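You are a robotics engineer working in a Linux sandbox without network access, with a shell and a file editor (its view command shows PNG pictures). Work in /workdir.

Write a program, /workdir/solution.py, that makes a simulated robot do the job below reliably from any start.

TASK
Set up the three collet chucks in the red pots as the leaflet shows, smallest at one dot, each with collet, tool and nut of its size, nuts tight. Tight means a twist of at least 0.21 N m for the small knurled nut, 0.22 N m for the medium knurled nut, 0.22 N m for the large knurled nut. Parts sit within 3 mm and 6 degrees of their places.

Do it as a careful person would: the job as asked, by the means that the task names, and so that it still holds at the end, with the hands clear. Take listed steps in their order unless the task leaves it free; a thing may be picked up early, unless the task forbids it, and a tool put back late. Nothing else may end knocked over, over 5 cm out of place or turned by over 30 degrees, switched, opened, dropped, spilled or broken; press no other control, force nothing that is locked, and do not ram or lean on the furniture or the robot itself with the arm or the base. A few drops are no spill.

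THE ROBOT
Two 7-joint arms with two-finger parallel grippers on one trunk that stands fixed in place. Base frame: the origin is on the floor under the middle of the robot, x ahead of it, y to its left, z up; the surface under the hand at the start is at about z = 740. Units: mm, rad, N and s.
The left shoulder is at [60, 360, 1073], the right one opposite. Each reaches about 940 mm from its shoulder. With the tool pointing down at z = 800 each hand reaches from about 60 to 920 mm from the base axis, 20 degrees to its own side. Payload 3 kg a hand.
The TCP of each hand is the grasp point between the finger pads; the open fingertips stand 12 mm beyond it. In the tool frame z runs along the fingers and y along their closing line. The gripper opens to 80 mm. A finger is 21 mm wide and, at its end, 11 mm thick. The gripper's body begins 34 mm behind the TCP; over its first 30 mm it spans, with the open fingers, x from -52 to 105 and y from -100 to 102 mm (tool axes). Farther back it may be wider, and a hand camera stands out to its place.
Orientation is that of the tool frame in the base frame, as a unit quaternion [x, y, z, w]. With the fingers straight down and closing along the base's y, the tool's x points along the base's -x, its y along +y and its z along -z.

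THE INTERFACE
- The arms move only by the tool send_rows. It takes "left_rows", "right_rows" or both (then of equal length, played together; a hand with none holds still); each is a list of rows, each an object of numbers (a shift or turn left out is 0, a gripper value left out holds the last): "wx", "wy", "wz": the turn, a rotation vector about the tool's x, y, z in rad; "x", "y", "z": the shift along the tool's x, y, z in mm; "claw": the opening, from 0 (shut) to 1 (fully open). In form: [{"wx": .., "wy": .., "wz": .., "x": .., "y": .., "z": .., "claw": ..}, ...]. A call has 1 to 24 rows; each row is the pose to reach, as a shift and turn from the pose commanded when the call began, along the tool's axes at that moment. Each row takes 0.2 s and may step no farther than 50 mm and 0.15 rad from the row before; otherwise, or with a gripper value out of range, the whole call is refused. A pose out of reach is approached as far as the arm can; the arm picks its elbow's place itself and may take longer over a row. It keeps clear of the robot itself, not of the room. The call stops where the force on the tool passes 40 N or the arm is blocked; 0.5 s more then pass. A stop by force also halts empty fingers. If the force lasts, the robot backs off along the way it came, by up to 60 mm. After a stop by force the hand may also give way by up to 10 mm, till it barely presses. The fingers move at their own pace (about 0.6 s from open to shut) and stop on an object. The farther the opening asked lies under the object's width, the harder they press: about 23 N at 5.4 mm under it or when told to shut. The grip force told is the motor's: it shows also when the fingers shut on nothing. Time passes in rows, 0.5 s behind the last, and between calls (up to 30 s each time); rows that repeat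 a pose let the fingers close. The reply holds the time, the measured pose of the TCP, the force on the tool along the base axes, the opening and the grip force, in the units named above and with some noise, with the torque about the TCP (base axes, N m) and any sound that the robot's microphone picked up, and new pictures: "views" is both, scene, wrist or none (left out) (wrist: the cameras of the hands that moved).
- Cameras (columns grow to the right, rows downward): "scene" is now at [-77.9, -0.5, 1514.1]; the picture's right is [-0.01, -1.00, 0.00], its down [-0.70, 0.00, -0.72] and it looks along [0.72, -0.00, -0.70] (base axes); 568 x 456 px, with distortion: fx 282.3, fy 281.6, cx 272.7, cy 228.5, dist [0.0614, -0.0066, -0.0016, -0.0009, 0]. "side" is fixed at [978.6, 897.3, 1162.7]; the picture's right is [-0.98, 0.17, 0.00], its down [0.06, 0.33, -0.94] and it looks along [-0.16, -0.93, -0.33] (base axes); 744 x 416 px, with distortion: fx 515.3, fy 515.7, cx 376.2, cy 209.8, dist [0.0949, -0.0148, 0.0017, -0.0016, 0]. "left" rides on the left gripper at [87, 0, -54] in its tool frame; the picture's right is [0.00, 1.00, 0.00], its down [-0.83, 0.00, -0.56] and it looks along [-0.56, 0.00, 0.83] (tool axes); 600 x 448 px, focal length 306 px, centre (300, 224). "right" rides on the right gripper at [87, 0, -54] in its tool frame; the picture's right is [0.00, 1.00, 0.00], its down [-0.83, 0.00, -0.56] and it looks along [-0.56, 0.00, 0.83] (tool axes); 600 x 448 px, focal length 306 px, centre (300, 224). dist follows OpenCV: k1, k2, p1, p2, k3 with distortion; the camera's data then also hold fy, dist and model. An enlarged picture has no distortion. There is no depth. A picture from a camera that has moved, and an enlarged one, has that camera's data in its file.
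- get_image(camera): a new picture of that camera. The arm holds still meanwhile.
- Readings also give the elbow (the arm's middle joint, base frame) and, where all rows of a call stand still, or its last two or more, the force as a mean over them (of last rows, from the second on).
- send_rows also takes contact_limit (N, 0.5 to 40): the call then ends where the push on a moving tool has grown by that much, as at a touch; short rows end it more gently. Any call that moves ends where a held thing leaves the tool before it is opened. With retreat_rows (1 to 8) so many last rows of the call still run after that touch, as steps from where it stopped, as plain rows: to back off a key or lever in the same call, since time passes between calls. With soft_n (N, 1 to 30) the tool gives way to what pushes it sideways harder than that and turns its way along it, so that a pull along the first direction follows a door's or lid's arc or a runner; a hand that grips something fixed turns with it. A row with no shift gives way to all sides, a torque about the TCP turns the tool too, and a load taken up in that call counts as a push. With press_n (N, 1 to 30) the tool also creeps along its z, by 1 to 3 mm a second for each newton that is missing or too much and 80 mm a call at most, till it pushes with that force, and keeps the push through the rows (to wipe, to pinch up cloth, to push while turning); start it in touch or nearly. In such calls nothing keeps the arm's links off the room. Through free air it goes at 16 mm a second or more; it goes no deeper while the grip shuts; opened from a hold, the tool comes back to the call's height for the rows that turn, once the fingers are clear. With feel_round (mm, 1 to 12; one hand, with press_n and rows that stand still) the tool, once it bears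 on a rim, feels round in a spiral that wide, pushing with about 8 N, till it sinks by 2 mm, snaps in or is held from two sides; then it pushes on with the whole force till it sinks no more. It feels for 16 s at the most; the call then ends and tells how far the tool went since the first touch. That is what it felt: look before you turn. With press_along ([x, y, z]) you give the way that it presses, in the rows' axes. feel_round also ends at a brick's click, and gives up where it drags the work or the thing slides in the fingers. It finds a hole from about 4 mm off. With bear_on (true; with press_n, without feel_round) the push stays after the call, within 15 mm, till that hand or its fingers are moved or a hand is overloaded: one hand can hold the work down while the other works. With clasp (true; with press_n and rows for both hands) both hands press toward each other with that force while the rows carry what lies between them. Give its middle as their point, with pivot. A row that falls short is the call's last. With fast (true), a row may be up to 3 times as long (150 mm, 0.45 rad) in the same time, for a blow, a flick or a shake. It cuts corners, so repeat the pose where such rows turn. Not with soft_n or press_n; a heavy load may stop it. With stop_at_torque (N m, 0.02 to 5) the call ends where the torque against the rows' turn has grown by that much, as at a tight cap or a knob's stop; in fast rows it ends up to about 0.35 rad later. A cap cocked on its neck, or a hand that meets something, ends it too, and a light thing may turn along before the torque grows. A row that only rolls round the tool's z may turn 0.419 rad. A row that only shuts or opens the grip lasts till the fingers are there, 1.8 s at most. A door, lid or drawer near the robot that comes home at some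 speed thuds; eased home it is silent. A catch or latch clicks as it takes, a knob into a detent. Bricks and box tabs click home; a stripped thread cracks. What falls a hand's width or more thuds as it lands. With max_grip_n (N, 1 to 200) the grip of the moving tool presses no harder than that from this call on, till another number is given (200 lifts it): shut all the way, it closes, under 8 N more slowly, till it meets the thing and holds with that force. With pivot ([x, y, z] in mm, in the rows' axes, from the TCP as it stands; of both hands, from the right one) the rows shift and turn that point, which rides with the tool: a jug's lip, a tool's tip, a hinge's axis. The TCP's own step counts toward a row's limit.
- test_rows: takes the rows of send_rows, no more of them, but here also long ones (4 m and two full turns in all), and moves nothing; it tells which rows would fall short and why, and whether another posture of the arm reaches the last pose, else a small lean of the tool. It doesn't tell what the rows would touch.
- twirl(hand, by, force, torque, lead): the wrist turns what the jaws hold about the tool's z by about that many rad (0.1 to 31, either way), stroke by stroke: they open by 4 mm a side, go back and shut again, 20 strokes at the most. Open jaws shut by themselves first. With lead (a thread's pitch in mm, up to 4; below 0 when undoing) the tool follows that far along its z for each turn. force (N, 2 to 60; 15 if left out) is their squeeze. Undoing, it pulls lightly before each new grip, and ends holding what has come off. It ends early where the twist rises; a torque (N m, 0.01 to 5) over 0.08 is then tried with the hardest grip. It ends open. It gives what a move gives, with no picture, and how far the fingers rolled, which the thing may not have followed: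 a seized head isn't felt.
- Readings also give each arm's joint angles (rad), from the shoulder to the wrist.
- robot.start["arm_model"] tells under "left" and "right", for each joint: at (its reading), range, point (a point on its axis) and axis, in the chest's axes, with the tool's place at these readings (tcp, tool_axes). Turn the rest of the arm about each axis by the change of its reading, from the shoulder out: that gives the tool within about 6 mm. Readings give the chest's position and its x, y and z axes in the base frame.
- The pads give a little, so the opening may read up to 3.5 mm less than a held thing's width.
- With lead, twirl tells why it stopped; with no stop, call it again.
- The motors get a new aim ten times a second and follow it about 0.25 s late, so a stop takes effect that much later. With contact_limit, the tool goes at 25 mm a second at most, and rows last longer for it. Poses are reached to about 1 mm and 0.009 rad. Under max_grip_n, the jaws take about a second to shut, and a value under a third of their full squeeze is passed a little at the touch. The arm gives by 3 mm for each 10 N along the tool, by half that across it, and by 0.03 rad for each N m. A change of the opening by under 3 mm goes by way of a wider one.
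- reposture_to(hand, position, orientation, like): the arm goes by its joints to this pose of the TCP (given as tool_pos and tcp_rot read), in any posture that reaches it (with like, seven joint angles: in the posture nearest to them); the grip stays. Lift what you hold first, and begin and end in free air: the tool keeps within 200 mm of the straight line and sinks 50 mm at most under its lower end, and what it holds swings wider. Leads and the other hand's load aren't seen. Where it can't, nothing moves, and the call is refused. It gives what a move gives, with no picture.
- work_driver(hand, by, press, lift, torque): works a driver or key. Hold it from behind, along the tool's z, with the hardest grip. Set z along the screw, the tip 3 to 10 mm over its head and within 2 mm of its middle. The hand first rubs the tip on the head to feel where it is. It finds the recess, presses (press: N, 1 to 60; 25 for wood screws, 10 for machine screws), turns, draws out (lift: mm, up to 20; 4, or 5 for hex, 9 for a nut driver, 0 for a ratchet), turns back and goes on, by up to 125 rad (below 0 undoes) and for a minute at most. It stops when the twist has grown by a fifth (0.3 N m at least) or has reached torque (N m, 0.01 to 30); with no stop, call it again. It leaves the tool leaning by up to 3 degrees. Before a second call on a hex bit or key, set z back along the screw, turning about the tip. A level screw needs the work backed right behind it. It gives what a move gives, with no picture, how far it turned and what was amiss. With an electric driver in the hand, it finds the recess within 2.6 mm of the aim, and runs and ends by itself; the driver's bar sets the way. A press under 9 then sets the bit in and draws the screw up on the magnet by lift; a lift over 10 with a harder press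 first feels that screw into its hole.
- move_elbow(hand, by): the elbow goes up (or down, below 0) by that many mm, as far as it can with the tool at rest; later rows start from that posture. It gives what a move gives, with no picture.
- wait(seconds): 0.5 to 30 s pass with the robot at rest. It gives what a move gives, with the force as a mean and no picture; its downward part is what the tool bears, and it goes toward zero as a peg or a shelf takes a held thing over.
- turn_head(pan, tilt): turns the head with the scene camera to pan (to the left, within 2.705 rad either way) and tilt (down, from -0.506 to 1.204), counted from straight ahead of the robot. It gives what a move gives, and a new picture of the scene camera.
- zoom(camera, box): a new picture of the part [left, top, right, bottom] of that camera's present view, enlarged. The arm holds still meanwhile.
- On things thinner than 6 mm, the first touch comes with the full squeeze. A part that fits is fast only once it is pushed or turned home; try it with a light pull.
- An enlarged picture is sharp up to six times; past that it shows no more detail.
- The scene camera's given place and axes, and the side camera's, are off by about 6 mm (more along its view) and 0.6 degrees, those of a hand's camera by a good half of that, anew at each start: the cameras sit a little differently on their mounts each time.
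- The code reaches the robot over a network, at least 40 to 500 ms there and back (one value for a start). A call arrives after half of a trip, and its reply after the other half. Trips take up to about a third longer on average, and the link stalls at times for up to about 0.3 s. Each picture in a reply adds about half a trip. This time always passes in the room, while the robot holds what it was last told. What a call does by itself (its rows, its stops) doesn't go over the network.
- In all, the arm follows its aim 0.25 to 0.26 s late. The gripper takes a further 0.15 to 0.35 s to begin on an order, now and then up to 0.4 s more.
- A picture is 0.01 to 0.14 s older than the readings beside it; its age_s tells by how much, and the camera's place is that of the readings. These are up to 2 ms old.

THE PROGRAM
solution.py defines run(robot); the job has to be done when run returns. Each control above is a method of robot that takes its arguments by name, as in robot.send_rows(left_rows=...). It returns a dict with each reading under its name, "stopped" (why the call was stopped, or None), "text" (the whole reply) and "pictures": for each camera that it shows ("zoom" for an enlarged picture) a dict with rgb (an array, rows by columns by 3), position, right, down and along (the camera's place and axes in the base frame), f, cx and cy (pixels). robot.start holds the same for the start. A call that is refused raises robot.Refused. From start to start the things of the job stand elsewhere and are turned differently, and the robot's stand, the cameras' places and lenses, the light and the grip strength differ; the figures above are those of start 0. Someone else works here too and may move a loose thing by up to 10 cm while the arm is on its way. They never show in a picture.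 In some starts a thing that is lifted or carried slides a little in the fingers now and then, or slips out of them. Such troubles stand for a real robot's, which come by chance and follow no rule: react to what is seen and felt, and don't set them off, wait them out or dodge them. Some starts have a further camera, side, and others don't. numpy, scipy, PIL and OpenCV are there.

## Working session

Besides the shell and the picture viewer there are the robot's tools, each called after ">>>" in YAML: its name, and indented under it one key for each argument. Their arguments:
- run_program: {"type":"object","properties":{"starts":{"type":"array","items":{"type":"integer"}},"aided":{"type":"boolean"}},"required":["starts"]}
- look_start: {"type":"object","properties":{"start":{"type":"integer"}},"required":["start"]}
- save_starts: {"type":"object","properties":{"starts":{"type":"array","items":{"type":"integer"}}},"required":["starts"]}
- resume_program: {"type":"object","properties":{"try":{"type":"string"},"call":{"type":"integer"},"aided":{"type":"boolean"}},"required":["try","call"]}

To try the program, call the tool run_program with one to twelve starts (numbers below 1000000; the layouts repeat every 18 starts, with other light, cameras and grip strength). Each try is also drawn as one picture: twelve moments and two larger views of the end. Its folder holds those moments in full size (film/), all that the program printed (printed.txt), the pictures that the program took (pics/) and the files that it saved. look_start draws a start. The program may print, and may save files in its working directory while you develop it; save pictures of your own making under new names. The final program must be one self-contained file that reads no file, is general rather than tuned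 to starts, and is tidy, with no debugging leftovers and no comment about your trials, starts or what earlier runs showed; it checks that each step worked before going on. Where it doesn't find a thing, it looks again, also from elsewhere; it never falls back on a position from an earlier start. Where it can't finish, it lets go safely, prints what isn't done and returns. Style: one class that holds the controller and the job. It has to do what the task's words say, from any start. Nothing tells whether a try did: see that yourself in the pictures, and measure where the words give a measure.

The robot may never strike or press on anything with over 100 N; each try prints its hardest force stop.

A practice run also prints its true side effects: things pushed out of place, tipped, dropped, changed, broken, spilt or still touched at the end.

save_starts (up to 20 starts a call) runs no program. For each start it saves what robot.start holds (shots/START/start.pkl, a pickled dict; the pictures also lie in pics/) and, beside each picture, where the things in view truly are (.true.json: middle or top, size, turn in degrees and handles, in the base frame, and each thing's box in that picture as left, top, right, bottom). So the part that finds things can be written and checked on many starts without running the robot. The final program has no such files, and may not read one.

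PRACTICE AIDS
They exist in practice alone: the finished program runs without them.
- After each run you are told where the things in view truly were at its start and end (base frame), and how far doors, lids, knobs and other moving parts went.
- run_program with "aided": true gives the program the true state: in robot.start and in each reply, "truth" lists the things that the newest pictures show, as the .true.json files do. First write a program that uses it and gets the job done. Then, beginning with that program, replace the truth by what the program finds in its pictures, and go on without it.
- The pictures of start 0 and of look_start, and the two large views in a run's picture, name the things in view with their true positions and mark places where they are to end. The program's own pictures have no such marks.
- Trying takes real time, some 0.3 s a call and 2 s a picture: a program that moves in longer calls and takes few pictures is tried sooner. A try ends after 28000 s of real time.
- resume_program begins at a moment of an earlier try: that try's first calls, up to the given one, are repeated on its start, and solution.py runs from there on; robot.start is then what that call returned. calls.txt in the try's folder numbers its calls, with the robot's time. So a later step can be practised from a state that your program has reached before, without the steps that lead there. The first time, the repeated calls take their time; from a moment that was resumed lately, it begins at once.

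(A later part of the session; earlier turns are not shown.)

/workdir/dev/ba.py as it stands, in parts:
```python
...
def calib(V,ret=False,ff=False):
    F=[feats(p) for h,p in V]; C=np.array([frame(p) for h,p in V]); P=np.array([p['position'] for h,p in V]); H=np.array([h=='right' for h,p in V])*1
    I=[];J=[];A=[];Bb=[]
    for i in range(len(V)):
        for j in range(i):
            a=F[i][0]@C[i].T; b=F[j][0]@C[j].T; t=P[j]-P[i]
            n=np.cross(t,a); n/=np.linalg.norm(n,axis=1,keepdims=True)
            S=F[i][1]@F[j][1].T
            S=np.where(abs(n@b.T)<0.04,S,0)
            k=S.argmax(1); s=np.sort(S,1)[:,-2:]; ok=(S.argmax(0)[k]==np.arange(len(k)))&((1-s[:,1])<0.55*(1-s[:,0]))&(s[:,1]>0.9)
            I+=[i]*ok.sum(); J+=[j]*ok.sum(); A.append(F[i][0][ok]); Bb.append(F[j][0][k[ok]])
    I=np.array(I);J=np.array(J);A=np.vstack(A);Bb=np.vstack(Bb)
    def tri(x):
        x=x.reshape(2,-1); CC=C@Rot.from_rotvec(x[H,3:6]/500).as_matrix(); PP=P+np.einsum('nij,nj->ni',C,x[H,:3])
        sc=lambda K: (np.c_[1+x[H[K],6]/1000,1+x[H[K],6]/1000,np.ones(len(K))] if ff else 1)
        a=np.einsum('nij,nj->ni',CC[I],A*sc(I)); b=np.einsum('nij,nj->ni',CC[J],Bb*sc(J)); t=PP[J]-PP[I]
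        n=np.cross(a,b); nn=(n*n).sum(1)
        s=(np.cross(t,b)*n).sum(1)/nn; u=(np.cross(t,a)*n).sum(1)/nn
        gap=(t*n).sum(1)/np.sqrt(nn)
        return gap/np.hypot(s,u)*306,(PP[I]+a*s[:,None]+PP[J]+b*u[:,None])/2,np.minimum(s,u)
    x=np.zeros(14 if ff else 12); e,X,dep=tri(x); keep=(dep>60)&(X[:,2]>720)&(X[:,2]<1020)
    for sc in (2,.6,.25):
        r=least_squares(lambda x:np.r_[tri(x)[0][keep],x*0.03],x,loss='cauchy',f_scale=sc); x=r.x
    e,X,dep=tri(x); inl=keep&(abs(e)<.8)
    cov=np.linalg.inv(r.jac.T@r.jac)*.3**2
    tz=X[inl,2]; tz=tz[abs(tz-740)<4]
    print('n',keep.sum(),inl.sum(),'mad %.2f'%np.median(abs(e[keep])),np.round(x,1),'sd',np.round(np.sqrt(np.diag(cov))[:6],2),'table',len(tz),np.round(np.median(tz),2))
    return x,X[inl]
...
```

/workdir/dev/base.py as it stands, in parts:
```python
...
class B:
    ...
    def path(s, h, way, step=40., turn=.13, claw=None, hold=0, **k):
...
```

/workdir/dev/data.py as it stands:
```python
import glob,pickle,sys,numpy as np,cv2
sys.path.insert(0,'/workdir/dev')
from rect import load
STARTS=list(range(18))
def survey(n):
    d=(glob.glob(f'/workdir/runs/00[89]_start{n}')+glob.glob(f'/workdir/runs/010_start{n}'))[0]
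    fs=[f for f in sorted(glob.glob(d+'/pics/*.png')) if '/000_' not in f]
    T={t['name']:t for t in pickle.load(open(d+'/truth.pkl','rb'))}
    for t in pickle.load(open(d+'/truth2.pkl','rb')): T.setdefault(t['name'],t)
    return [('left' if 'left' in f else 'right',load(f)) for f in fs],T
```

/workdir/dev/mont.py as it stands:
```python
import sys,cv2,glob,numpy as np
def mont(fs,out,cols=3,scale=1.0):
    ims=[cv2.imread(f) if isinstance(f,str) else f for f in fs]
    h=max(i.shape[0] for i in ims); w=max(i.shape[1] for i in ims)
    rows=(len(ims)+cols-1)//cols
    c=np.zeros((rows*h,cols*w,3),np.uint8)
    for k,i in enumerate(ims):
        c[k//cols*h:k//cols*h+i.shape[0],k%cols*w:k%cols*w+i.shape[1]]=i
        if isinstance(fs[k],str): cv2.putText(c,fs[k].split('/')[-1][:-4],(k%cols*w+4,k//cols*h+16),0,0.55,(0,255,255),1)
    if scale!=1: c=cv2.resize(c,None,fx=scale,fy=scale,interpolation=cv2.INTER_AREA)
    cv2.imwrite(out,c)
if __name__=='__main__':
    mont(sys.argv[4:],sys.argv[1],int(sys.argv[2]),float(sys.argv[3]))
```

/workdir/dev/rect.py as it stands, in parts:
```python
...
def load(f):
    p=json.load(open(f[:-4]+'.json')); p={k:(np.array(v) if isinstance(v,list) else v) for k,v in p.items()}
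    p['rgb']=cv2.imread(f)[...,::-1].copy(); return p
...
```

View /workdir/tmp/m.png

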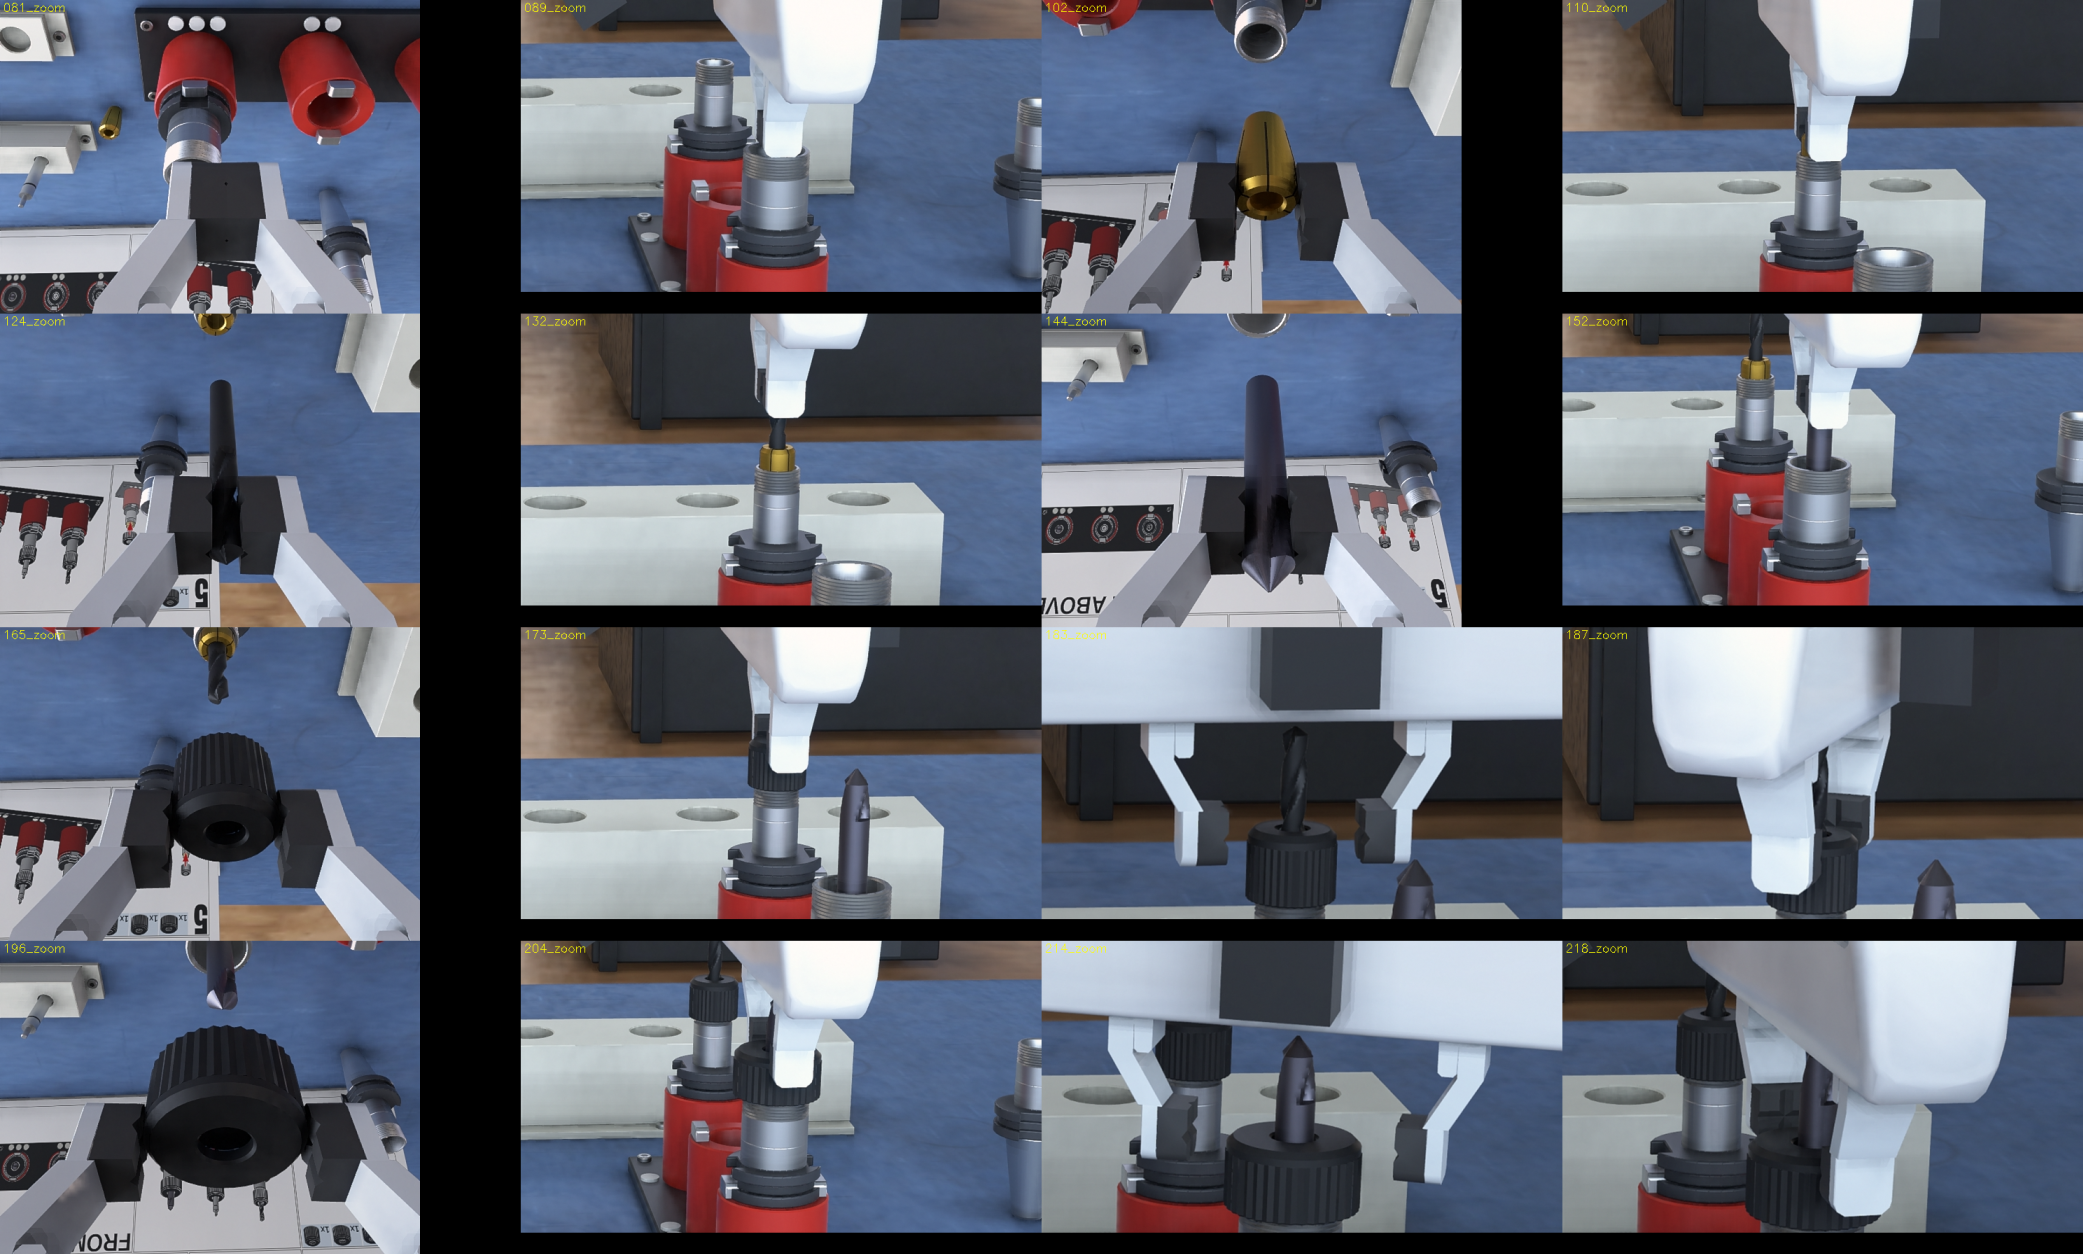

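```bash
cd /workdir && cat > src/a_head.py <<'E'
"""Sets up three collet chucks in the red pots: chucks, collets, tools, then nuts, tightened.

The hand cameras survey the table and are calibrated against each other and the pots. Every part
is a solid of revolution whose outline is fitted to the edges in the pictures. Grasps and paths
are chosen on a height map of what was found. Each part is handled until it is seen in its seat.
Units are mm, rad, N and s; heights in the constants count from the table.
"""
import itertools
from types import SimpleNamespace as Record

import cv2
import numpy as np
from scipy.optimize import least_squares
from scipy.spatial.transform import Rotation

HANDS = {'left': 1, 'right': -1}
UP = np.array([0., 0., 1.])
SIZES = ('small', 'medium', 'large')
KINDS = ('chuck', 'collet', 'tool', 'nut')

# The height map and the colour votes share this grid over the work area.
CELL, CORNER, GRID = 2., np.array([150., -760.]), (760, 530)

# Fixtures.
POT_PITCH, POT_TOP, POT_RADIUS, POT_BORE, KEY_HEIGHT = 90., 61., 27., 16.4, 7.
PLATE = (260., 84., 8.)
LEAFLET_WIDTH, LEAFLET_DEPTH, LEAFLET_HEIGHT, LEAFLET_SLOPE = 420., 193., 265., np.radians(65)
RACKS = {'chuck': Record(length=244., width=70., top=57., floor=9., pitch=85.),
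         'collet': Record(length=150., width=35., top=12., floor=5., pitch=52.),
         'tool': Record(length=160., width=34., top=30., floor=5., pitch=56.)}

# Parts, by size.
NOSE_RADIUS, FLANGE_RADIUS, FLANGE, CHUCK_LENGTH = (11., 12.5, 16.), 23., (50.4, 66.4), 102.4
SLOT_HALF_WIDTH, SLOT_FLOOR = 8., 16.3
COLLET_RADIUS, COLLET_FOOT, COLLET_LENGTH = (8.5, 10.5, 13.), (6.15, 7.65, 9.9), (27.5, 31.5, 34.)
TOOL_RADIUS, TOOL_LENGTH = (4., 5., 6.), (66., 70., 72.)
NUT_RADIUS, NUT_LENGTH, NUT_TRAVEL, THREAD_PITCH = (14., 17., 21.), 22.5, 6., 1.5
SEAT_TOP = {'chuck': 116.4, 'collet': 126., 'tool': 164., 'nut': 136.}
TIGHT = 0.33

# The robot.
CAMERA_AT, CAMERA_PITCH, CAMERA_FOCAL = np.array([87., 0., -54.]), np.radians(34.1), 305.8
SURVEY = ((330, 380, -.3, 9), (350, 80, .1, 9), (560, 170, 1.1, 22), (600, 430, -1.57, 0),
          (740, 60, -2.6, 22), (800, 330, -2.9, 19))
SURVEY_HEIGHT, PARK = 1130., np.array([350., 520., 1080.])


def unit(v):
    return v / np.maximum(np.linalg.norm(v, axis=-1, keepdims=True), 1e-9)


def wrap(angle, period=2 * np.pi):
    return (angle + period / 2) % period - period / 2


def turn(vector):
    return Rotation.from_rotvec(vector).as_matrix()


def heading(azimuth):
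    return np.stack([np.cos(azimuth), np.sin(azimuth), np.zeros_like(azimuth)], -1)


def tilted(tilt, azimuth):
    """The axis that is tipped from the vertical by tilt toward azimuth."""
    return heading(azimuth) * np.sin(tilt) + UP * np.cos(tilt)


def attitude(yaw, lean):
    """Tool axes: closing line level, fingers leaning toward heading(yaw + pi), camera above them."""
    yaw, lean = np.broadcast_arrays(np.asarray(yaw, float), np.asarray(lean, float))
    ahead, c, s = heading(yaw), np.cos(lean)[..., None], np.sin(lean)[..., None]
    return np.stack([UP * s - ahead * c, heading(yaw + np.pi / 2), -ahead * s - UP * c], -1)


def solid(section, outer):
    """A solid of revolution from its (radius, height) section; the first outer corners are outside."""
    section = np.array(section, float)
    rings, limbs = [], []
    for i, (r, z) in enumerate(section):
        before, after = unit(section[i] - section[i - 1]), unit(section[(i + 1) % len(section)] - section[i])
        if r > 1 and before @ after < .93:
            count = int(np.clip(2.5 * r, 16, 48))
            rings += [(r, z, a, 2 * np.pi * r / count) for a in np.arange(count) * 2 * np.pi / count]
    for (r0, z0), (r1, z1) in zip(section[:outer], section[1:outer]):
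        count = int((z1 - z0) / 2.5)
        limbs += [(r0 + (r1 - r0) * t, z0 + (z1 - z0) * t, (r1 - r0) / (z1 - z0), side, (z1 - z0) / count)
                  for t in (np.arange(count) + .5) / max(count, 1) for side in (-1, 1)]
    radius, length = section.max(0)
    filled = np.zeros((int(length * 4) + 9, int(radius * 8) + 17), np.uint8)
    for side in (-1, 1):
        cv2.fillPoly(filled, [np.round(section * (4 * side, 4) + (filled.shape[1] // 2, 4)).astype(np.int32)], 1)
    inside = cv2.erode(filled, np.ones((3, 3), np.uint8))[:, filled.shape[1] // 2:] > 0
    return Record(rings=np.array(rings), limbs=np.array(limbs).reshape(-1, 5), inside=inside,
                  skin=section[:outer], radius=radius, length=length)


def shape_of(kind, size):
    nose, collet, tool = NOSE_RADIUS[size], COLLET_RADIUS[size], TOOL_RADIUS[size]
    if kind == 'chuck':
        (low, high), top, r = FLANGE, CHUCK_LENGTH, FLANGE_RADIUS
        return solid([(0, 0), (8.8, 0), (15.9, 48.4), (15.9, low), (r, low), (r, high), (nose, high),
                      (nose, top - .8), (nose - .8, top), (collet, top), (collet - 3, top - 22), (0, top - 22)], 9)
    if kind == 'collet':
        top = COLLET_LENGTH[size]
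        return solid([(tool + .2, 0), (COLLET_FOOT[size], 0), (collet, top - 10), (collet, top - 1.7),
                      (collet - 1.7, top), (tool + 1, top), (tool + .2, top - .8)], 5)
    if kind == 'tool':
        top = TOOL_LENGTH[size]
        tip = ([(tool, top - 2.4)], [(tool, top - 10), (2, top - 10), (2, top)], [(tool, top - 6)])[size]
        return solid([(0, 0), (tool, 0), *tip, (0, top)], 3 + len(tip))
    r, top = NUT_RADIUS[size], NUT_LENGTH
    return solid([(nose, 0), (r - 1, 0), (r, 1), (r, top - 2), (r - 2, top), (tool + 1.5, top),
                  (tool + 1, top - .5), (tool + 1, top - 4), (nose, top - 4)], 5)


class Trouble(Exception):
    """A step did not go as planned."""


E
cat > src/b_init.py <<'E'
class Fitter:
    """The controller and the job."""

    def __init__(self, robot):
        self.robot = robot
        self.state = dict(robot.start)
        self.mount = {hand: np.zeros(6) for hand in HANDS}
        self.table = 740.
        self.parts = {(kind, size): Record(kind=kind, size=size, name=f'{SIZES[size]} {kind}',
                                           shape=shape_of(kind, size), pose=None, done=False)
                      for kind in KINDS for size in range(3)}
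        self.pot_shape = solid([(0, 0), (POT_RADIUS, 0), (POT_RADIUS, POT_TOP - PLATE[2]),
                                (POT_BORE, POT_TOP - PLATE[2]), (9, 3), (0, 3)], 3)
        self.pots, self.row, self.racks, self.leaflet, self.top = None, 0., {}, None, None

E
cat > src/c_see.py <<'E'
    # ---------------------------------------------------------------- pictures and outlines

    def view(self, hand, picture, gap=80., shrink=1):
        """A picture with its camera, its field of edge directions and the pixels clear of the fingers."""
        rgb = np.ascontiguousarray(picture['rgb'])
        small = cv2.resize(rgb, None, fx=1 / shrink, fy=1 / shrink, interpolation=cv2.INTER_AREA)
        axes = Rotation.from_matrix(np.stack([picture[k] for k in ('right', 'down', 'along')], 1)).as_matrix()
        view = Record(hand=hand, picture=picture, gap=gap, rgb=small, axes=axes, f=picture['f'] / shrink,
                      at=np.array(picture['position'], float),
                      centre=np.array([picture['cx'], picture['cy']]) / shrink - .5)
        x, y = np.meshgrid(*[(np.arange(n) - c) / view.f for n, c in zip(small.shape[1::-1], view.centre)])
        view.clear = ((y < .26) | (abs(x) < gap / 235 - .012)).astype(np.float32)
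        smooth = cv2.GaussianBlur(small.astype(np.float32), (0, 0), .7)
        gx, gy = (cv2.Sobel(smooth, -1, *d, scale=.125) for d in ((1, 0), (0, 1)))
        a, b = (gx * gx - gy * gy).mean(2), 2 * (gx * gy).mean(2)
        strength = np.hypot(a, b)
        faint = 6 * np.median(strength) + (.025 * cv2.blur(smooth.mean(2), (5, 5))) ** 2 + .5
        scale = view.clear / (cv2.dilate(strength, np.ones((5, 5), np.uint8)) + faint)
        view.edges = np.dstack([a * scale, b * scale, view.clear]).astype(np.float32)
        return view

    def camera(self, view, mount=None):
        mount = self.mount[view.hand] if mount is None else mount
        return view.at + view.axes @ mount[:3], view.axes @ turn(mount[3:])

    def project(self, view, points):
        eye, axes = self.camera(view)
        local = (points - eye) @ axes
        return view.centre + view.f * local[..., :2] / np.maximum(local[..., 2:], 1.)

    @staticmethod
    def sample(image, pixels):
        return cv2.remap(image, np.ascontiguousarray(pixels, np.float32), None, cv2.INTER_LINEAR)

    @staticmethod
    def unhidden(shape, points, eye):
        """Which points on the solid the eye sees, all in the solid's own frame."""
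        probes = points[:, None] + unit(eye - points)[:, None] * np.geomspace(.8, shape.length, 16)[:, None]
        rows = np.clip(probes[..., 2] * 4 + 4.5, 0, shape.inside.shape[0] - 1).astype(int)
        columns = np.minimum(np.hypot(probes[..., 0], probes[..., 1]) * 4 + .5, shape.inside.shape[1] - 1)
        return ~shape.inside[rows, columns.astype(int)].any(1)

    def outline(self, view, shape, pose):
        """The visible rims and limbs of a solid: points, and tangents as long as the share of each."""
        sight = self.camera(view)[0] - pose.foot
        rise = sight @ pose.axis
        toward = unit(sight - rise * pose.axis + 1e-6)
        frame, away = np.stack([toward, np.cross(pose.axis, toward), pose.axis]), sight @ toward
        r, z, angle, share = shape.rings.T
        c, s = np.cos(angle), np.sin(angle)
        points, tangents = [np.c_[r * c, r * s, z]], [np.c_[-s, c, 0 * c] * share[:, None]]
        r, z, slope, side, share = shape.limbs.T
        c = (r + (rise - z) * slope) / max(away, 1e-3)
        s, exists = side * np.sqrt(np.maximum(1 - c * c, 0)), abs(c) < 1
        points = np.vstack(points + [np.c_[r * c, r * s, z][exists]])
        tangents = np.vstack(tangents + [(np.c_[slope * c, slope * s, 1 + 0 * c] * share[:, None])[exists]])
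        seen = self.unhidden(shape, points, np.array([away, 0, rise]))
        return pose.foot + points[seen] @ frame, tangents[seen] @ frame

    def trace(self, view, points, tangents):
        """Pixels, normals and lengths (in mm across the line of sight) of a drawn outline."""
        pixels = self.project(view, points)
        along = self.project(view, points + .1 * tangents) - pixels
        sight = unit(points - self.camera(view)[0])
        return pixels, unit(along)[:, ::-1] * (1, -1), np.linalg.norm(np.cross(tangents, sight), axis=1)

    def support(self, views, draw, shifts=np.zeros((1, 3))):
        """For each shift of an outline: the length of it that lies on edges, and the length in view."""
        found, total = np.zeros(len(shifts)), np.full(len(shifts), 1e-6)
        for view in views:
            points, tangents = draw(view)
            if len(points):
                pixels, normal, length = self.trace(view, points, tangents)
                middle = points.mean(0)
                moved = self.project(view, middle + shifts) - self.project(view, middle)
                field = self.sample(view.edges, pixels + moved[:, None])
                doubled = np.c_[normal[:, 0] ** 2 - normal[:, 1] ** 2, 2 * normal[:, 0] * normal[:, 1]]
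                found += field[..., 0] @ (doubled[:, 0] * length) + field[..., 1] @ (doubled[:, 1] * length)
                total += field[..., 2] @ length
        return found, total

    def misfits(self, view, points, tangents, reach):
        """Distances in pixels to the nearest edges, their change per mm of motion, and their weights."""
        pixels, normal, length = self.trace(view, points, tangents)
        steps = np.arange(-np.ceil(2 * reach + 1), np.ceil(2 * reach + 1) + 1)
        field = self.sample(view.edges, pixels[:, None] + steps[:, None] * normal[:, None])
        nx, ny = normal[:, :1], normal[:, 1:]
        response = field[..., 0] * (nx * nx - ny * ny) + field[..., 1] * 2 * nx * ny
        before, at, after = response[:, :-2], response[:, 1:-1], response[:, 2:]
        offset = steps[1:-1] + (after - before) / np.maximum(2 * (2 * at - before - after), 1e-6)
        merit = np.where((at > before) & (at >= after) & (at > .15), at / (1 + (offset / reach) ** 2) ** 2, 0)
        best = np.arange(len(points)), merit.argmax(1)
        eye, axes = self.camera(view)
        depth = (points - eye) @ axes[:, 2]
        slant = ((pixels - view.centre) * normal).sum(1) / view.f
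        gradient = (np.c_[normal, -slant] @ axes.T) * (view.f / depth)[:, None]
        return np.where(merit[best] > 0, offset[best], 0), gradient, merit[best] * length

    def polish(self, views, shape, pose, freedom, reaches=(2., 1.4, 1., .8)):
        """Draws a pose onto the edges; freedom's rows are the shifts and turns allowed, at their likely size."""
        start, amount = pose, np.zeros(len(freedom))
        pivot = start.foot + start.axis * shape.length * .7
        for reach in np.repeat(reaches, 2):
            matrix, vector = np.eye(len(freedom)), -amount
            for view in views:
                points, tangents = self.outline(view, shape, pose)
                if len(points):
                    offset, gradient, weight = self.misfits(view, points, tangents, reach)
                    jacobian = np.c_[gradient, np.cross(points - pivot, gradient)] @ freedom.T
                    matrix += jacobian.T @ (jacobian * weight[:, None])
                    vector += jacobian.T @ (offset * weight)
            amount = amount + np.linalg.solve(matrix, vector)
            twist = amount @ freedom
            rotation = turn(twist[3:])
            pose = Record(foot=pivot + twist[:3] + rotation @ (start.foot - pivot), axis=rotation @ start.axis)
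        found, total = self.support(views, lambda view: self.outline(view, shape, pose))
        pose.match, pose.merit = found[0] / total[0], (found[0] - .2 * total[0]) / len(views)
        return pose

    # ---------------------------------------------------------------- calibration and fixtures

    def match_features(self, views):
        """Sets the camera mounts so that rays to the same spots meet, and gives those spots."""
        rays, marks = [], []
        for view in views:
            spots, described = cv2.SIFT_create(0, 3, .01, 10, 1.6, True).detectAndCompute(
                cv2.cvtColor(view.rgb, cv2.COLOR_RGB2GRAY), view.clear.astype(np.uint8))
            rays.append(np.c_[(np.array([s.pt for s in spots]) - view.centre) / view.f, np.ones(len(spots))])
            marks.append(np.sqrt(described / described.sum(1, keepdims=True)))
        pairs = []
        for i, j in itertools.combinations(range(len(views)), 2):
            planes = unit(np.cross(views[j].at - views[i].at, rays[i] @ views[i].axes.T))
            alike = (marks[i] @ marks[j].T) * (abs(planes @ views[j].axes @ rays[j].T) < .04)
            partner, (second, first) = alike.argmax(1), np.sort(alike, 1)[:, -2:].T
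            sure = (alike.argmax(0)[partner] == np.arange(len(partner))) & (first > .9)
            pairs += [(i, j, *rays[i][k], *rays[j][partner[k]])
                      for k in np.flatnonzero(sure & (1 - first < .55 * (1 - second)))]
        pairs, scale = np.array(pairs), np.repeat([1., .002], 3)
        one, other = pairs[:, :2].astype(int).T

        def meet(x):
            mounts = dict(zip(HANDS, x.reshape(2, 6) * scale))
            eyes, axes = map(np.array, zip(*[self.camera(view, mounts[view.hand]) for view in views]))
            a, b = np.einsum('nij,nj->ni', axes[one], pairs[:, 2:5]), np.einsum('nij,nj->ni', axes[other], pairs[:, 5:])
            base, normal = eyes[other] - eyes[one], np.cross(a, b)
            s, t = ((np.cross(base, v) * normal).sum(1) / (normal ** 2).sum(1) for v in (b, a))
            return (base * unit(normal)).sum(1) * CAMERA_FOCAL / np.hypot(s, t), eyes[one] + a * s[:, None], s

        x = np.zeros(12)
        _, spots, depth = meet(x)
        keep = (depth > 60) & (abs(spots[:, 2] - self.table - 130) < 170)
        for tolerance in (2., .6, .25):
            fit = least_squares(lambda x: np.r_[meet(x)[0][keep], .03 * x], x, loss='cauchy', f_scale=tolerance)
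            x = fit.x
        self.mount = dict(zip(HANDS, x.reshape(2, 6) * scale))
        self.mount_weight = fit.jac.T @ fit.jac / np.outer(np.tile(scale, 2), np.tile(scale, 2))
        miss, spots, _ = meet(x)
        return spots[keep & (abs(miss) < .8)]

    def paint(self, views):
        """Marks the colours in wide views, judged against the blue of the table."""
        for view in views:
            rgb = cv2.GaussianBlur(view.rgb.astype(np.float32), (0, 0), .7)
            r, g, b = np.moveaxis(rgb * (68, 90, 120) / np.median(rgb[rgb[..., 2] > 1.35 * rgb[..., 0]], 0), 2, 0)
            blue = (b > 1.45 * r) & (b > 1.16 * g) & (g > 1.12 * r) & (b > 45)
            red = r > 1.7 * g
            view.colour = {'other': ~blue, 'red': red & (r > 30), 'gold': (g > 1.25 * b) & ~red & (r > 35),
                           'dark': (np.maximum(r, b) < 95) & (b < 1.45 * r) & (r < 1.2 * b),
                           'white': (r > 105) & (b < 1.25 * r) & (r < 1.25 * b)}

    def vote(self, views, colour, height):
        """For each cell at a height over the table: the share of the views that show a colour there."""
        votes = np.zeros((*GRID, 2), np.float32)
        for view in views:
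            eye, axes = self.camera(view)
            lens = np.array([[view.f, 0, view.centre[0]], [0, view.f, view.centre[1]], [0, 0, 1]])
            plane = np.c_[np.eye(3)[:, :2] * CELL, np.r_[CORNER, self.table + height] - eye]
            votes += cv2.warpPerspective(np.dstack([view.colour[colour] * view.clear, view.clear]),
                                         lens @ axes.T @ plane, GRID[::-1],
                                         flags=cv2.INTER_LINEAR | cv2.WARP_INVERSE_MAP)
        return votes[..., 0] / np.maximum(votes[..., 1], 2.5)

    @staticmethod
    def peaks(image, radius, least):
        """The places where a map, averaged over a disc, is highest; the best come first."""
        disc = cv2.getStructuringElement(cv2.MORPH_ELLIPSE, (2 * round(radius / CELL) + 1,) * 2)
        mean = cv2.GaussianBlur(cv2.filter2D(image.astype(np.float32), -1, disc / disc.sum()), (0, 0), 1)
        rows, columns = np.nonzero((mean > least) & (mean >= cv2.dilate(mean, disc)))
        order = np.argsort(-mean[rows, columns])
        return CORNER + CELL * np.c_[columns, rows][order]

    def find_pots(self, views):
        spots = self.peaks(self.vote(views, 'red', POT_TOP - 20) ** 2, POT_RADIUS, .3)[:8]
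        rows = [(np.linalg.norm(a + c - 2 * b) + abs(np.linalg.norm(c - a) - 2 * POT_PITCH), a, b, c)
                for a, b, c in itertools.permutations(spots, 3)]
        error, *pots = min(rows, key=lambda row: row[0], default=(np.inf,))
        if error > 25:
            raise Trouble('the pots were not found')
        self.pots = np.array([self.polish(views, self.pot_shape, self.pot_pose(pot), 5 * np.eye(6)[:2],
                                          (4., 2., 1.)).foot[:2] for pot in pots])
        along = np.r_[unit(self.pots[2] - self.pots[0]), 0]

        def contrast(pot, dots, side):
            marks = np.array([*self.pots[pot], self.table + PLATE[2] + 1]) + np.cross(UP, along) * 33 * side
            marks = marks + along * np.arange(-2, 3)[:, None] * 7.5
            white = sum(self.sample(view.colour['white'] * view.clear, self.project(view, marks)[None])[0]
                        for view in views)
            return white @ ((-1, -1, 1, -1, -1), (-1, 1, -1, 1, -1), (1, -1, 1, -1, 1))[dots]

        order, _ = max(itertools.product(itertools.permutations(range(3)), (-1, 1)),
                       key=lambda way: sum(contrast(pot, dots, way[1]) for dots, pot in enumerate(way[0])))
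        self.pots, self.row = self.pots[list(order)], np.arctan2(along[1], along[0])

    def pot_pose(self, place):
        return Record(foot=np.r_[place, self.table + PLATE[2]], axis=UP)

E
cat > build.sh <<'E'
#!/bin/sh
cd /workdir; cat src/[a-y]_*.py > sol.py
E
chmod +x build.sh; ./build.sh
cat > dev/t1.py <<'E'
import sys,time,pickle; sys.path[:0]=['/workdir','/workdir/dev']
from data import *
import sol; from sol import *
np.set_printoptions(linewidth=200,suppress=True,precision=2)
def prep(n,cache=True):
    V,T=survey(n); F=Fitter(Record(start={}))
    views=[F.view(h,p) for h,p in V]
    fn=f'/workdir/tmp/ba{n}.pkl'
    try:
        assert cache; F.mount,F.mount_weight,S=pickle.load(open(fn,'rb'))
    except Exception:
        S=F.match_features(views); pickle.dump((F.mount,F.mount_weight,S),open(fn,'wb'))
    F.paint(views)
    return F,views,T,S
if __name__=='__main__':
    for n in STARTS:
        t=time.time(); F,views,T,S=prep(n); F.find_pots(views)
        print(n,len(S),F.pots.ravel(),np.degrees(F.row).round(1),'%.1f'%(time.time()-t))
E
python3 dev/t1.py
```

```text
0 532 [ 730.16 -139.58  730.06  -49.66  730.19   39.74] -90.0 4.1
1 622 [670.37 139.78 670.14  49.8  669.97 -40.48] -90.1 3.5
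2 751 [ 620.35   39.65  620.48  -50.49  620.63 -140.65] -89.9 3.3
3 1004 [620.74  90.29 620.59   0.25 620.29 -89.86] -90.1 3.4
4 820 [ 570.63   39.4   570.32  -49.65  570.26 -139.88] -90.1 3.5
5 826 [621.37 139.95 621.72  49.94 621.4  -39.74] -90.0 3.2
6 904 [570.04  89.4  569.8   -0.86 569.77 -91.08] -90.1 3.2
7 779 [619.42  88.71 619.72  -1.22 619.79 -91.13] -89.9 3.0
8 1148 [570.69 239.4  570.54 149.46 570.55  59.34] -90.0 3.4
9 988 [570.14 189.11 570.3   99.13 570.45   9.16] -89.9 3.3
10 833 [619.91 189.26 619.96  99.14 620.14   8.97] 90.1 3.5
11 711 [519.25 138.94 519.3   48.97 519.74 -40.67] -89.8 3.3
12 831 [569.28 189.42 569.32  99.32 569.49   9.29] -89.9 3.1
13 978 [670.32 189.64 670.46  99.57 670.6    9.54] 90.1 3.5
14 932 [ 569.15   39.7   569.47  -50.62  569.6  -140.68] -89.9 3.4
15 774 [620.15 239.89 619.81 149.8  619.6   59.6 ] -90.2 3.4
16 928 [620.82 140.17 620.66  50.06 620.54 -39.93] -90.1 7.0
17 713 [520.35 139.61 520.33  49.4  520.   -40.12] -90.1 7.1
```

```bash
cd /workdir && cat > dev/t2.py <<'E'
from t1 import *
from mont import mont
ims=[]
for n in map(int,sys.argv[1:]):
    F,views,T,S=prep(n)
    def show(a,b,c):
        im=(np.dstack([a,b,c])*255).clip(0,255).astype(np.uint8)
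        return im
    A=show(F.vote(views,'white',12),F.vote(views,'white',30),F.vote(views,'white',57))
    B=show(F.vote(views,'dark',14),F.vote(views,'gold',16),F.vote(views,'dark',62))
    o=F.vote(views,'other',3); C=show(o,o,o)
    for p in S:
        if p[2]>760:
            c=((p[:2]-CORNER)/CELL).astype(int); cv2.circle(C,tuple(map(int,c)),1,(0,0,255) if p[2]>800 else (255,0,0),-1)
    for im in (A,B,C): ims.append(np.ascontiguousarray(im[100:680].transpose(1,0,2)[::-1,::-1]))
mont(ims,'/workdir/tmp/m.png',3,1)
E
python3 dev/t2.py 0 13 17
```

```text
(no output)
```

View /workdir/tmp/m.png

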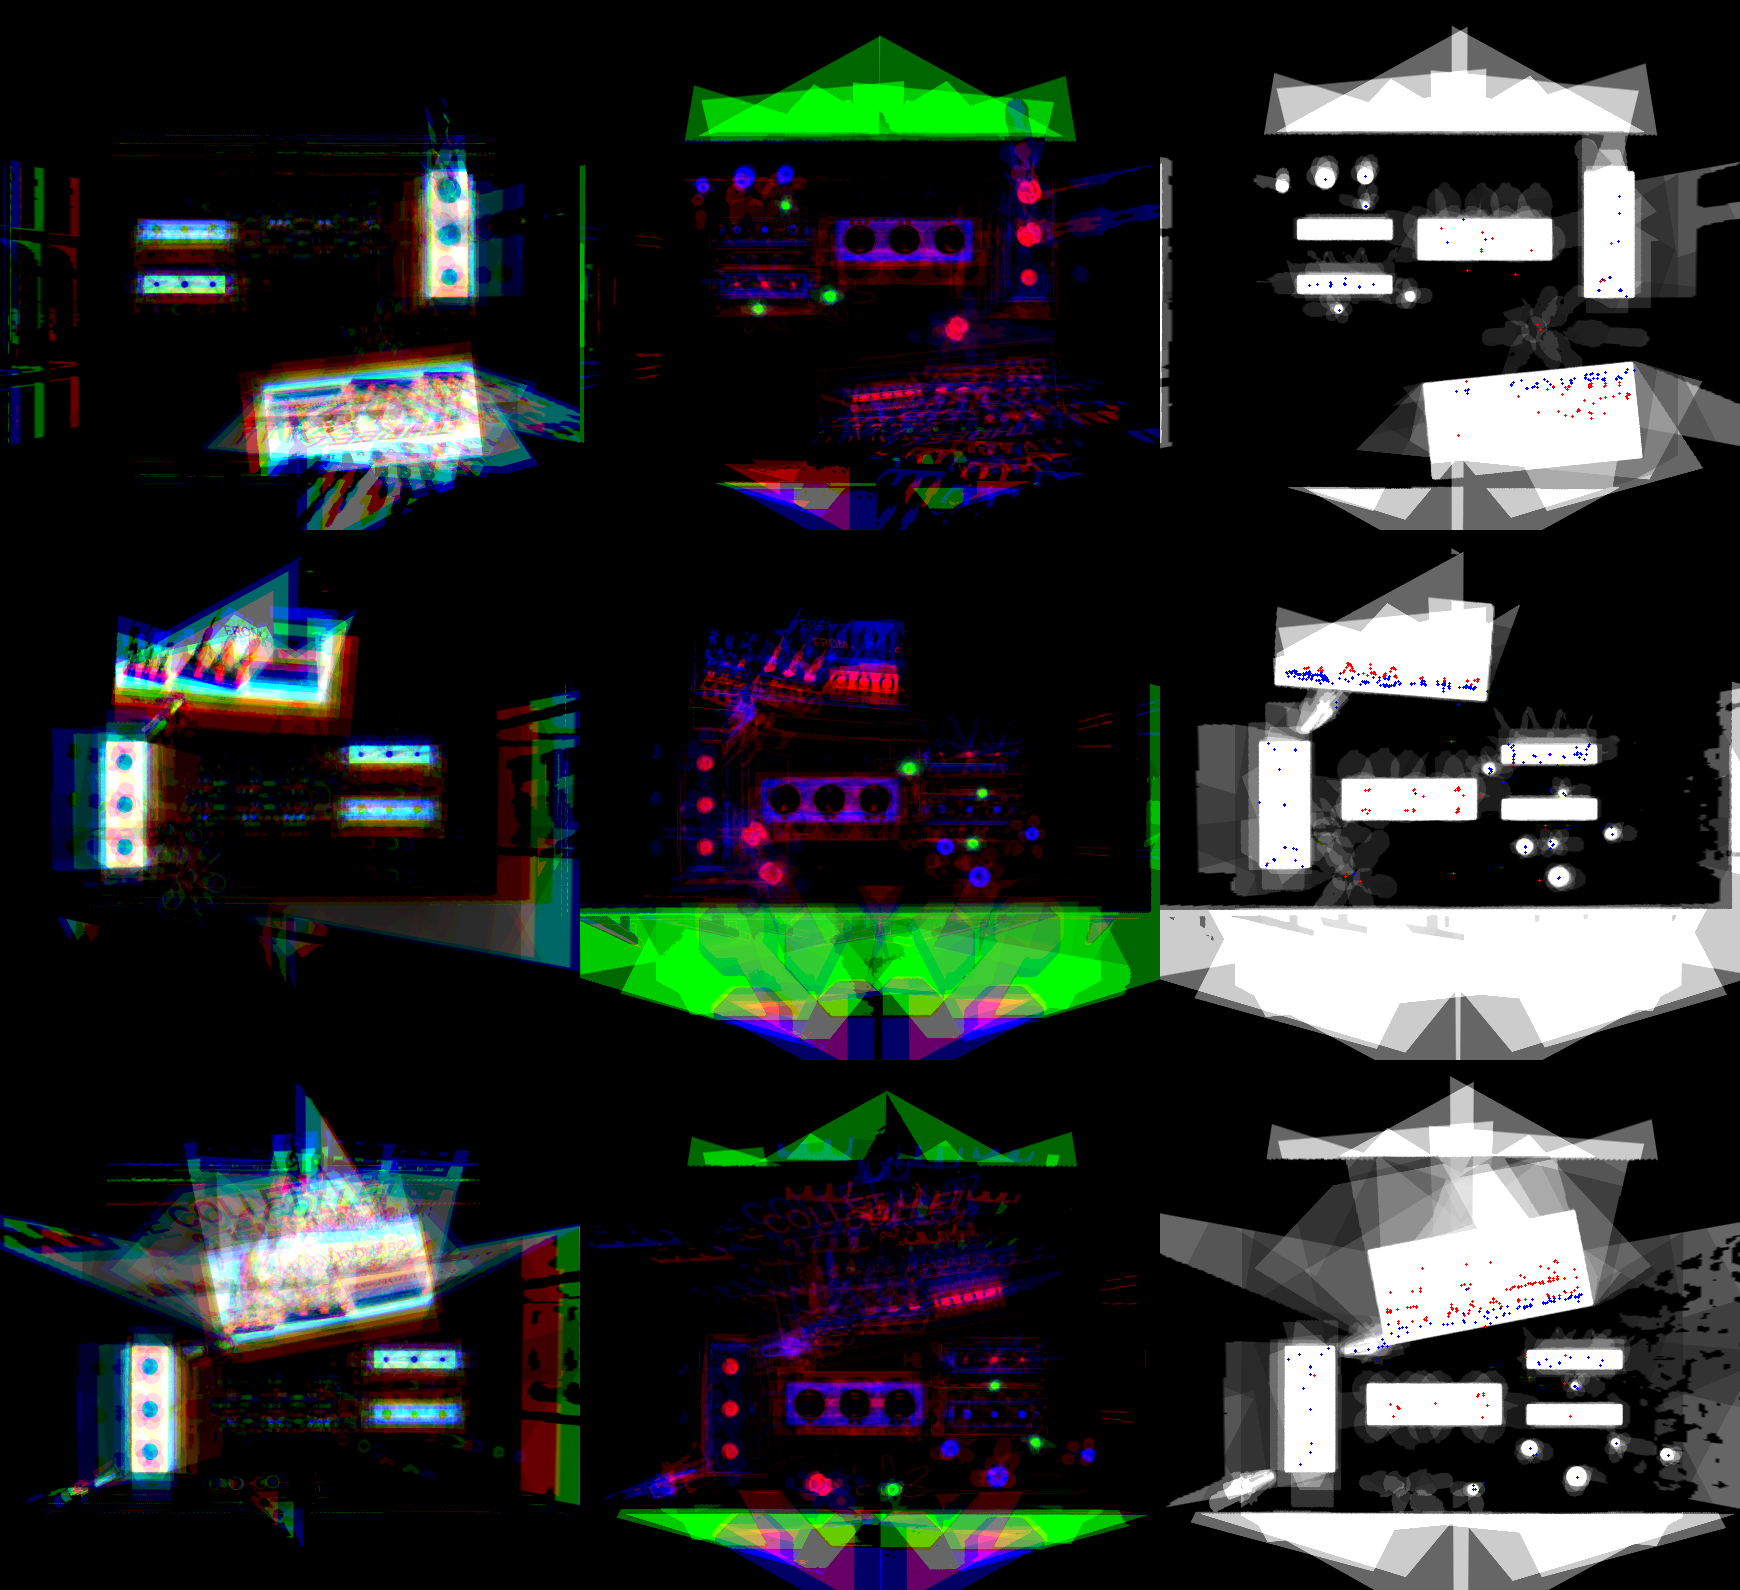

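```bash
cd /workdir && cat > dev/t3.py <<'E'
from t1 import *
F,views,T,S=prep(3); F.find_pots(views)
o=np.r_[F.pots[1],0]
def rect(a,b):
    return [(a[0],a[1]),(a[0],b[1]),(b[0],b[1]),(b[0],a[1])]
def line(p,q,z):
    p,q=np.r_[p,z],np.r_[q,z]; t=(np.arange(20)+.5)/20
    return p+(q-p)*t[:,None],np.tile((q-p)/20,(20,1))
def scan(p,q,d,zr,rng=14):
    # best offset along d and height for a straight edge
    ds=np.arange(-rng,rng,.5); zs=np.arange(*zr,.5)
    sh=np.array([[*(np.array(d)*a),z] for a in ds for z in zs])
    P,Tn=line(np.array(p)+o[:2],np.array(q)+o[:2],740)
    f,t=F.support(views,lambda v:(P,Tn),sh); m=(f/t).reshape(len(ds),len(zs))
    from scipy.ndimage import maximum_filter
    i,j=np.nonzero((m==maximum_filter(m,7))&(m>.3)); k=np.argsort(-m[i,j])[:4]
    base=np.array(p)@np.array(d)
    return [(base+ds[a],zs[b],round(float(m[a,b]),2)) for a,b in zip(i[k],j[k])]
print('pots',F.pots)
def box(name,c,hx,hy,zr):
    print(name)
    for s in (-1,1):
        print(' x',[(float(a),float(b),c_) for a,b,c_ in scan((c[0]+s*hx,c[1]-hy*.7),(c[0]+s*hx,c[1]+hy*.7),(1,0),zr)])
        print(' y',[(float(a),float(b),c_) for a,b,c_ in scan((c[0]-hx*.7,c[1]+s*hy),(c[0]+hx*.7,c[1]+s*hy),(0,1),zr)])
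box('tool',(90,-280),18,85,(-2,40)); box('collet',(-20,-280),18,85,(-2,25)); box('chuck',(-10,250),124,42,(-2,65)); box('plate',(0,0),42,132,(-2,12))
def circ(c,r,zr):
    a=np.arange(32)*np.pi/16; best=[]
    sh=np.array([[x,y,z] for x in np.arange(-6,6.1,1) for y in np.arange(-6,6.1,1) for z in np.arange(*zr,1.)])
    for rr in r:
        P=np.c_[rr*np.cos(a),rr*np.sin(a),0*a]+o+[*c,740]; Tn=np.c_[-np.sin(a),np.cos(a),0*a]
        f,t=F.support(views,lambda v:(P,Tn),sh); m=f/t; best.append((m.max().round(2),rr,sh[m.argmax()]+[*c,0]))
    print(max(best,key=lambda b:b[0]))
for y in (-56,0,56): circ((-20,-280+y),np.arange(6,14,.5),(8,18))
for x in (-85,0,85): circ((-10+x,250),np.arange(14,19,.5),(50,62))
for y in (-90,0,90): circ((0,y),np.arange(14,19,.25),(55,66)); circ((0,y),np.arange(25,29,.25),(55,66))
E
python3 dev/t3.py
```

```text
pots [[620.74  90.29]
 [620.59   0.25]
 [620.29 -89.86]]
tool
 x [(72.0, 30.5, 0.82), (68.0, 17.0, 0.46), (63.0, 0.0, 0.45), (71.5, 2.5, 0.44)]
 y [(-360.5, 30.0, 0.5), (-374.5, 3.5, 0.4)]
 x [(106.5, 31.0, 0.66), (105.5, -2.0, 0.42), (110.5, 21.5, 0.33), (111.0, 26.5, 0.3)]
 y [(-199.5, 30.5, 0.69), (-185.5, 5.0, 0.55)]
collet
 x [(-40.0, 11.5, 0.86), (-45.0, 2.0, 0.44), (-40.0, -2.0, 0.4), (-45.0, 19.5, 0.39)]
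 y [(-374.5, 3.5, 0.76), (-360.5, 10.0, 0.47)]
 x [(-1.5, 12.0, 0.83), (8.0, -1.0, 0.4), (-8.5, 21.5, 0.34), (-0.5, 2.0, 0.33)]
 y [(-200.0, 11.5, 0.61), (-185.5, 4.0, 0.61)]
chuck
 x [(-134.5, 58.0, 0.79), (-142.5, 22.0, 0.35), (-139.5, 52.0, 0.33), (-144.5, 46.5, 0.32)]
 y [(215.0, 58.0, 0.58), (200.5, 4.0, 0.34), (210.5, 50.5, 0.32)]
 x [(115.5, 58.5, 0.8), (123.5, 52.0, 0.37), (122.0, 44.5, 0.35), (115.0, 4.5, 0.32)]
 y [(285.0, 59.0, 0.7), (301.5, 11.5, 0.42), (294.0, 45.0, 0.32), (295.5, 54.5, 0.31)]
plate
 x [(-43.0, 3.5, 0.47), (-48.0, 11.5, 0.38), (-42.0, 10.5, 0.33), (-47.5, -2.0, 0.32)]
 y [(-135.5, 3.5, 0.58), (-141.5, 11.5, 0.35)]
 x [(42.5, 5.5, 0.58)]
 y [(136.0, 3.0, 0.48), (134.5, 9.5, 0.4)]
(np.float64(0.72), np.float64(9.0), array([ -21., -336.,   11.]))
(np.float64(0.71), np.float64(7.5), array([ -21., -280.,   11.]))
(np.float64(0.69), np.float64(11.5), array([ -21., -224.,   11.]))
(np.float64(0.68), np.float64(18.5), array([-94., 250.,  58.]))
(np.float64(0.68), np.float64(18.5), array([ -9., 250.,  58.]))
(np.float64(0.66), np.float64(18.5), array([ 75., 250.,  58.]))
(np.float64(0.52), np.float64(18.5), array([ -1., -90.,  63.]))
(np.float64(0.36), np.float64(25.5), array([  0., -84.,  62.]))
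(np.float64(0.46), np.float64(18.5), array([-1.,  0., 63.]))
(np.float64(0.36), np.float64(25.25), array([ 0.,  6., 61.]))
(np.float64(0.51), np.float64(18.5), array([ 0., 90., 63.]))
(np.float64(0.37), np.float64(25.0), array([-1., 96., 63.]))
```

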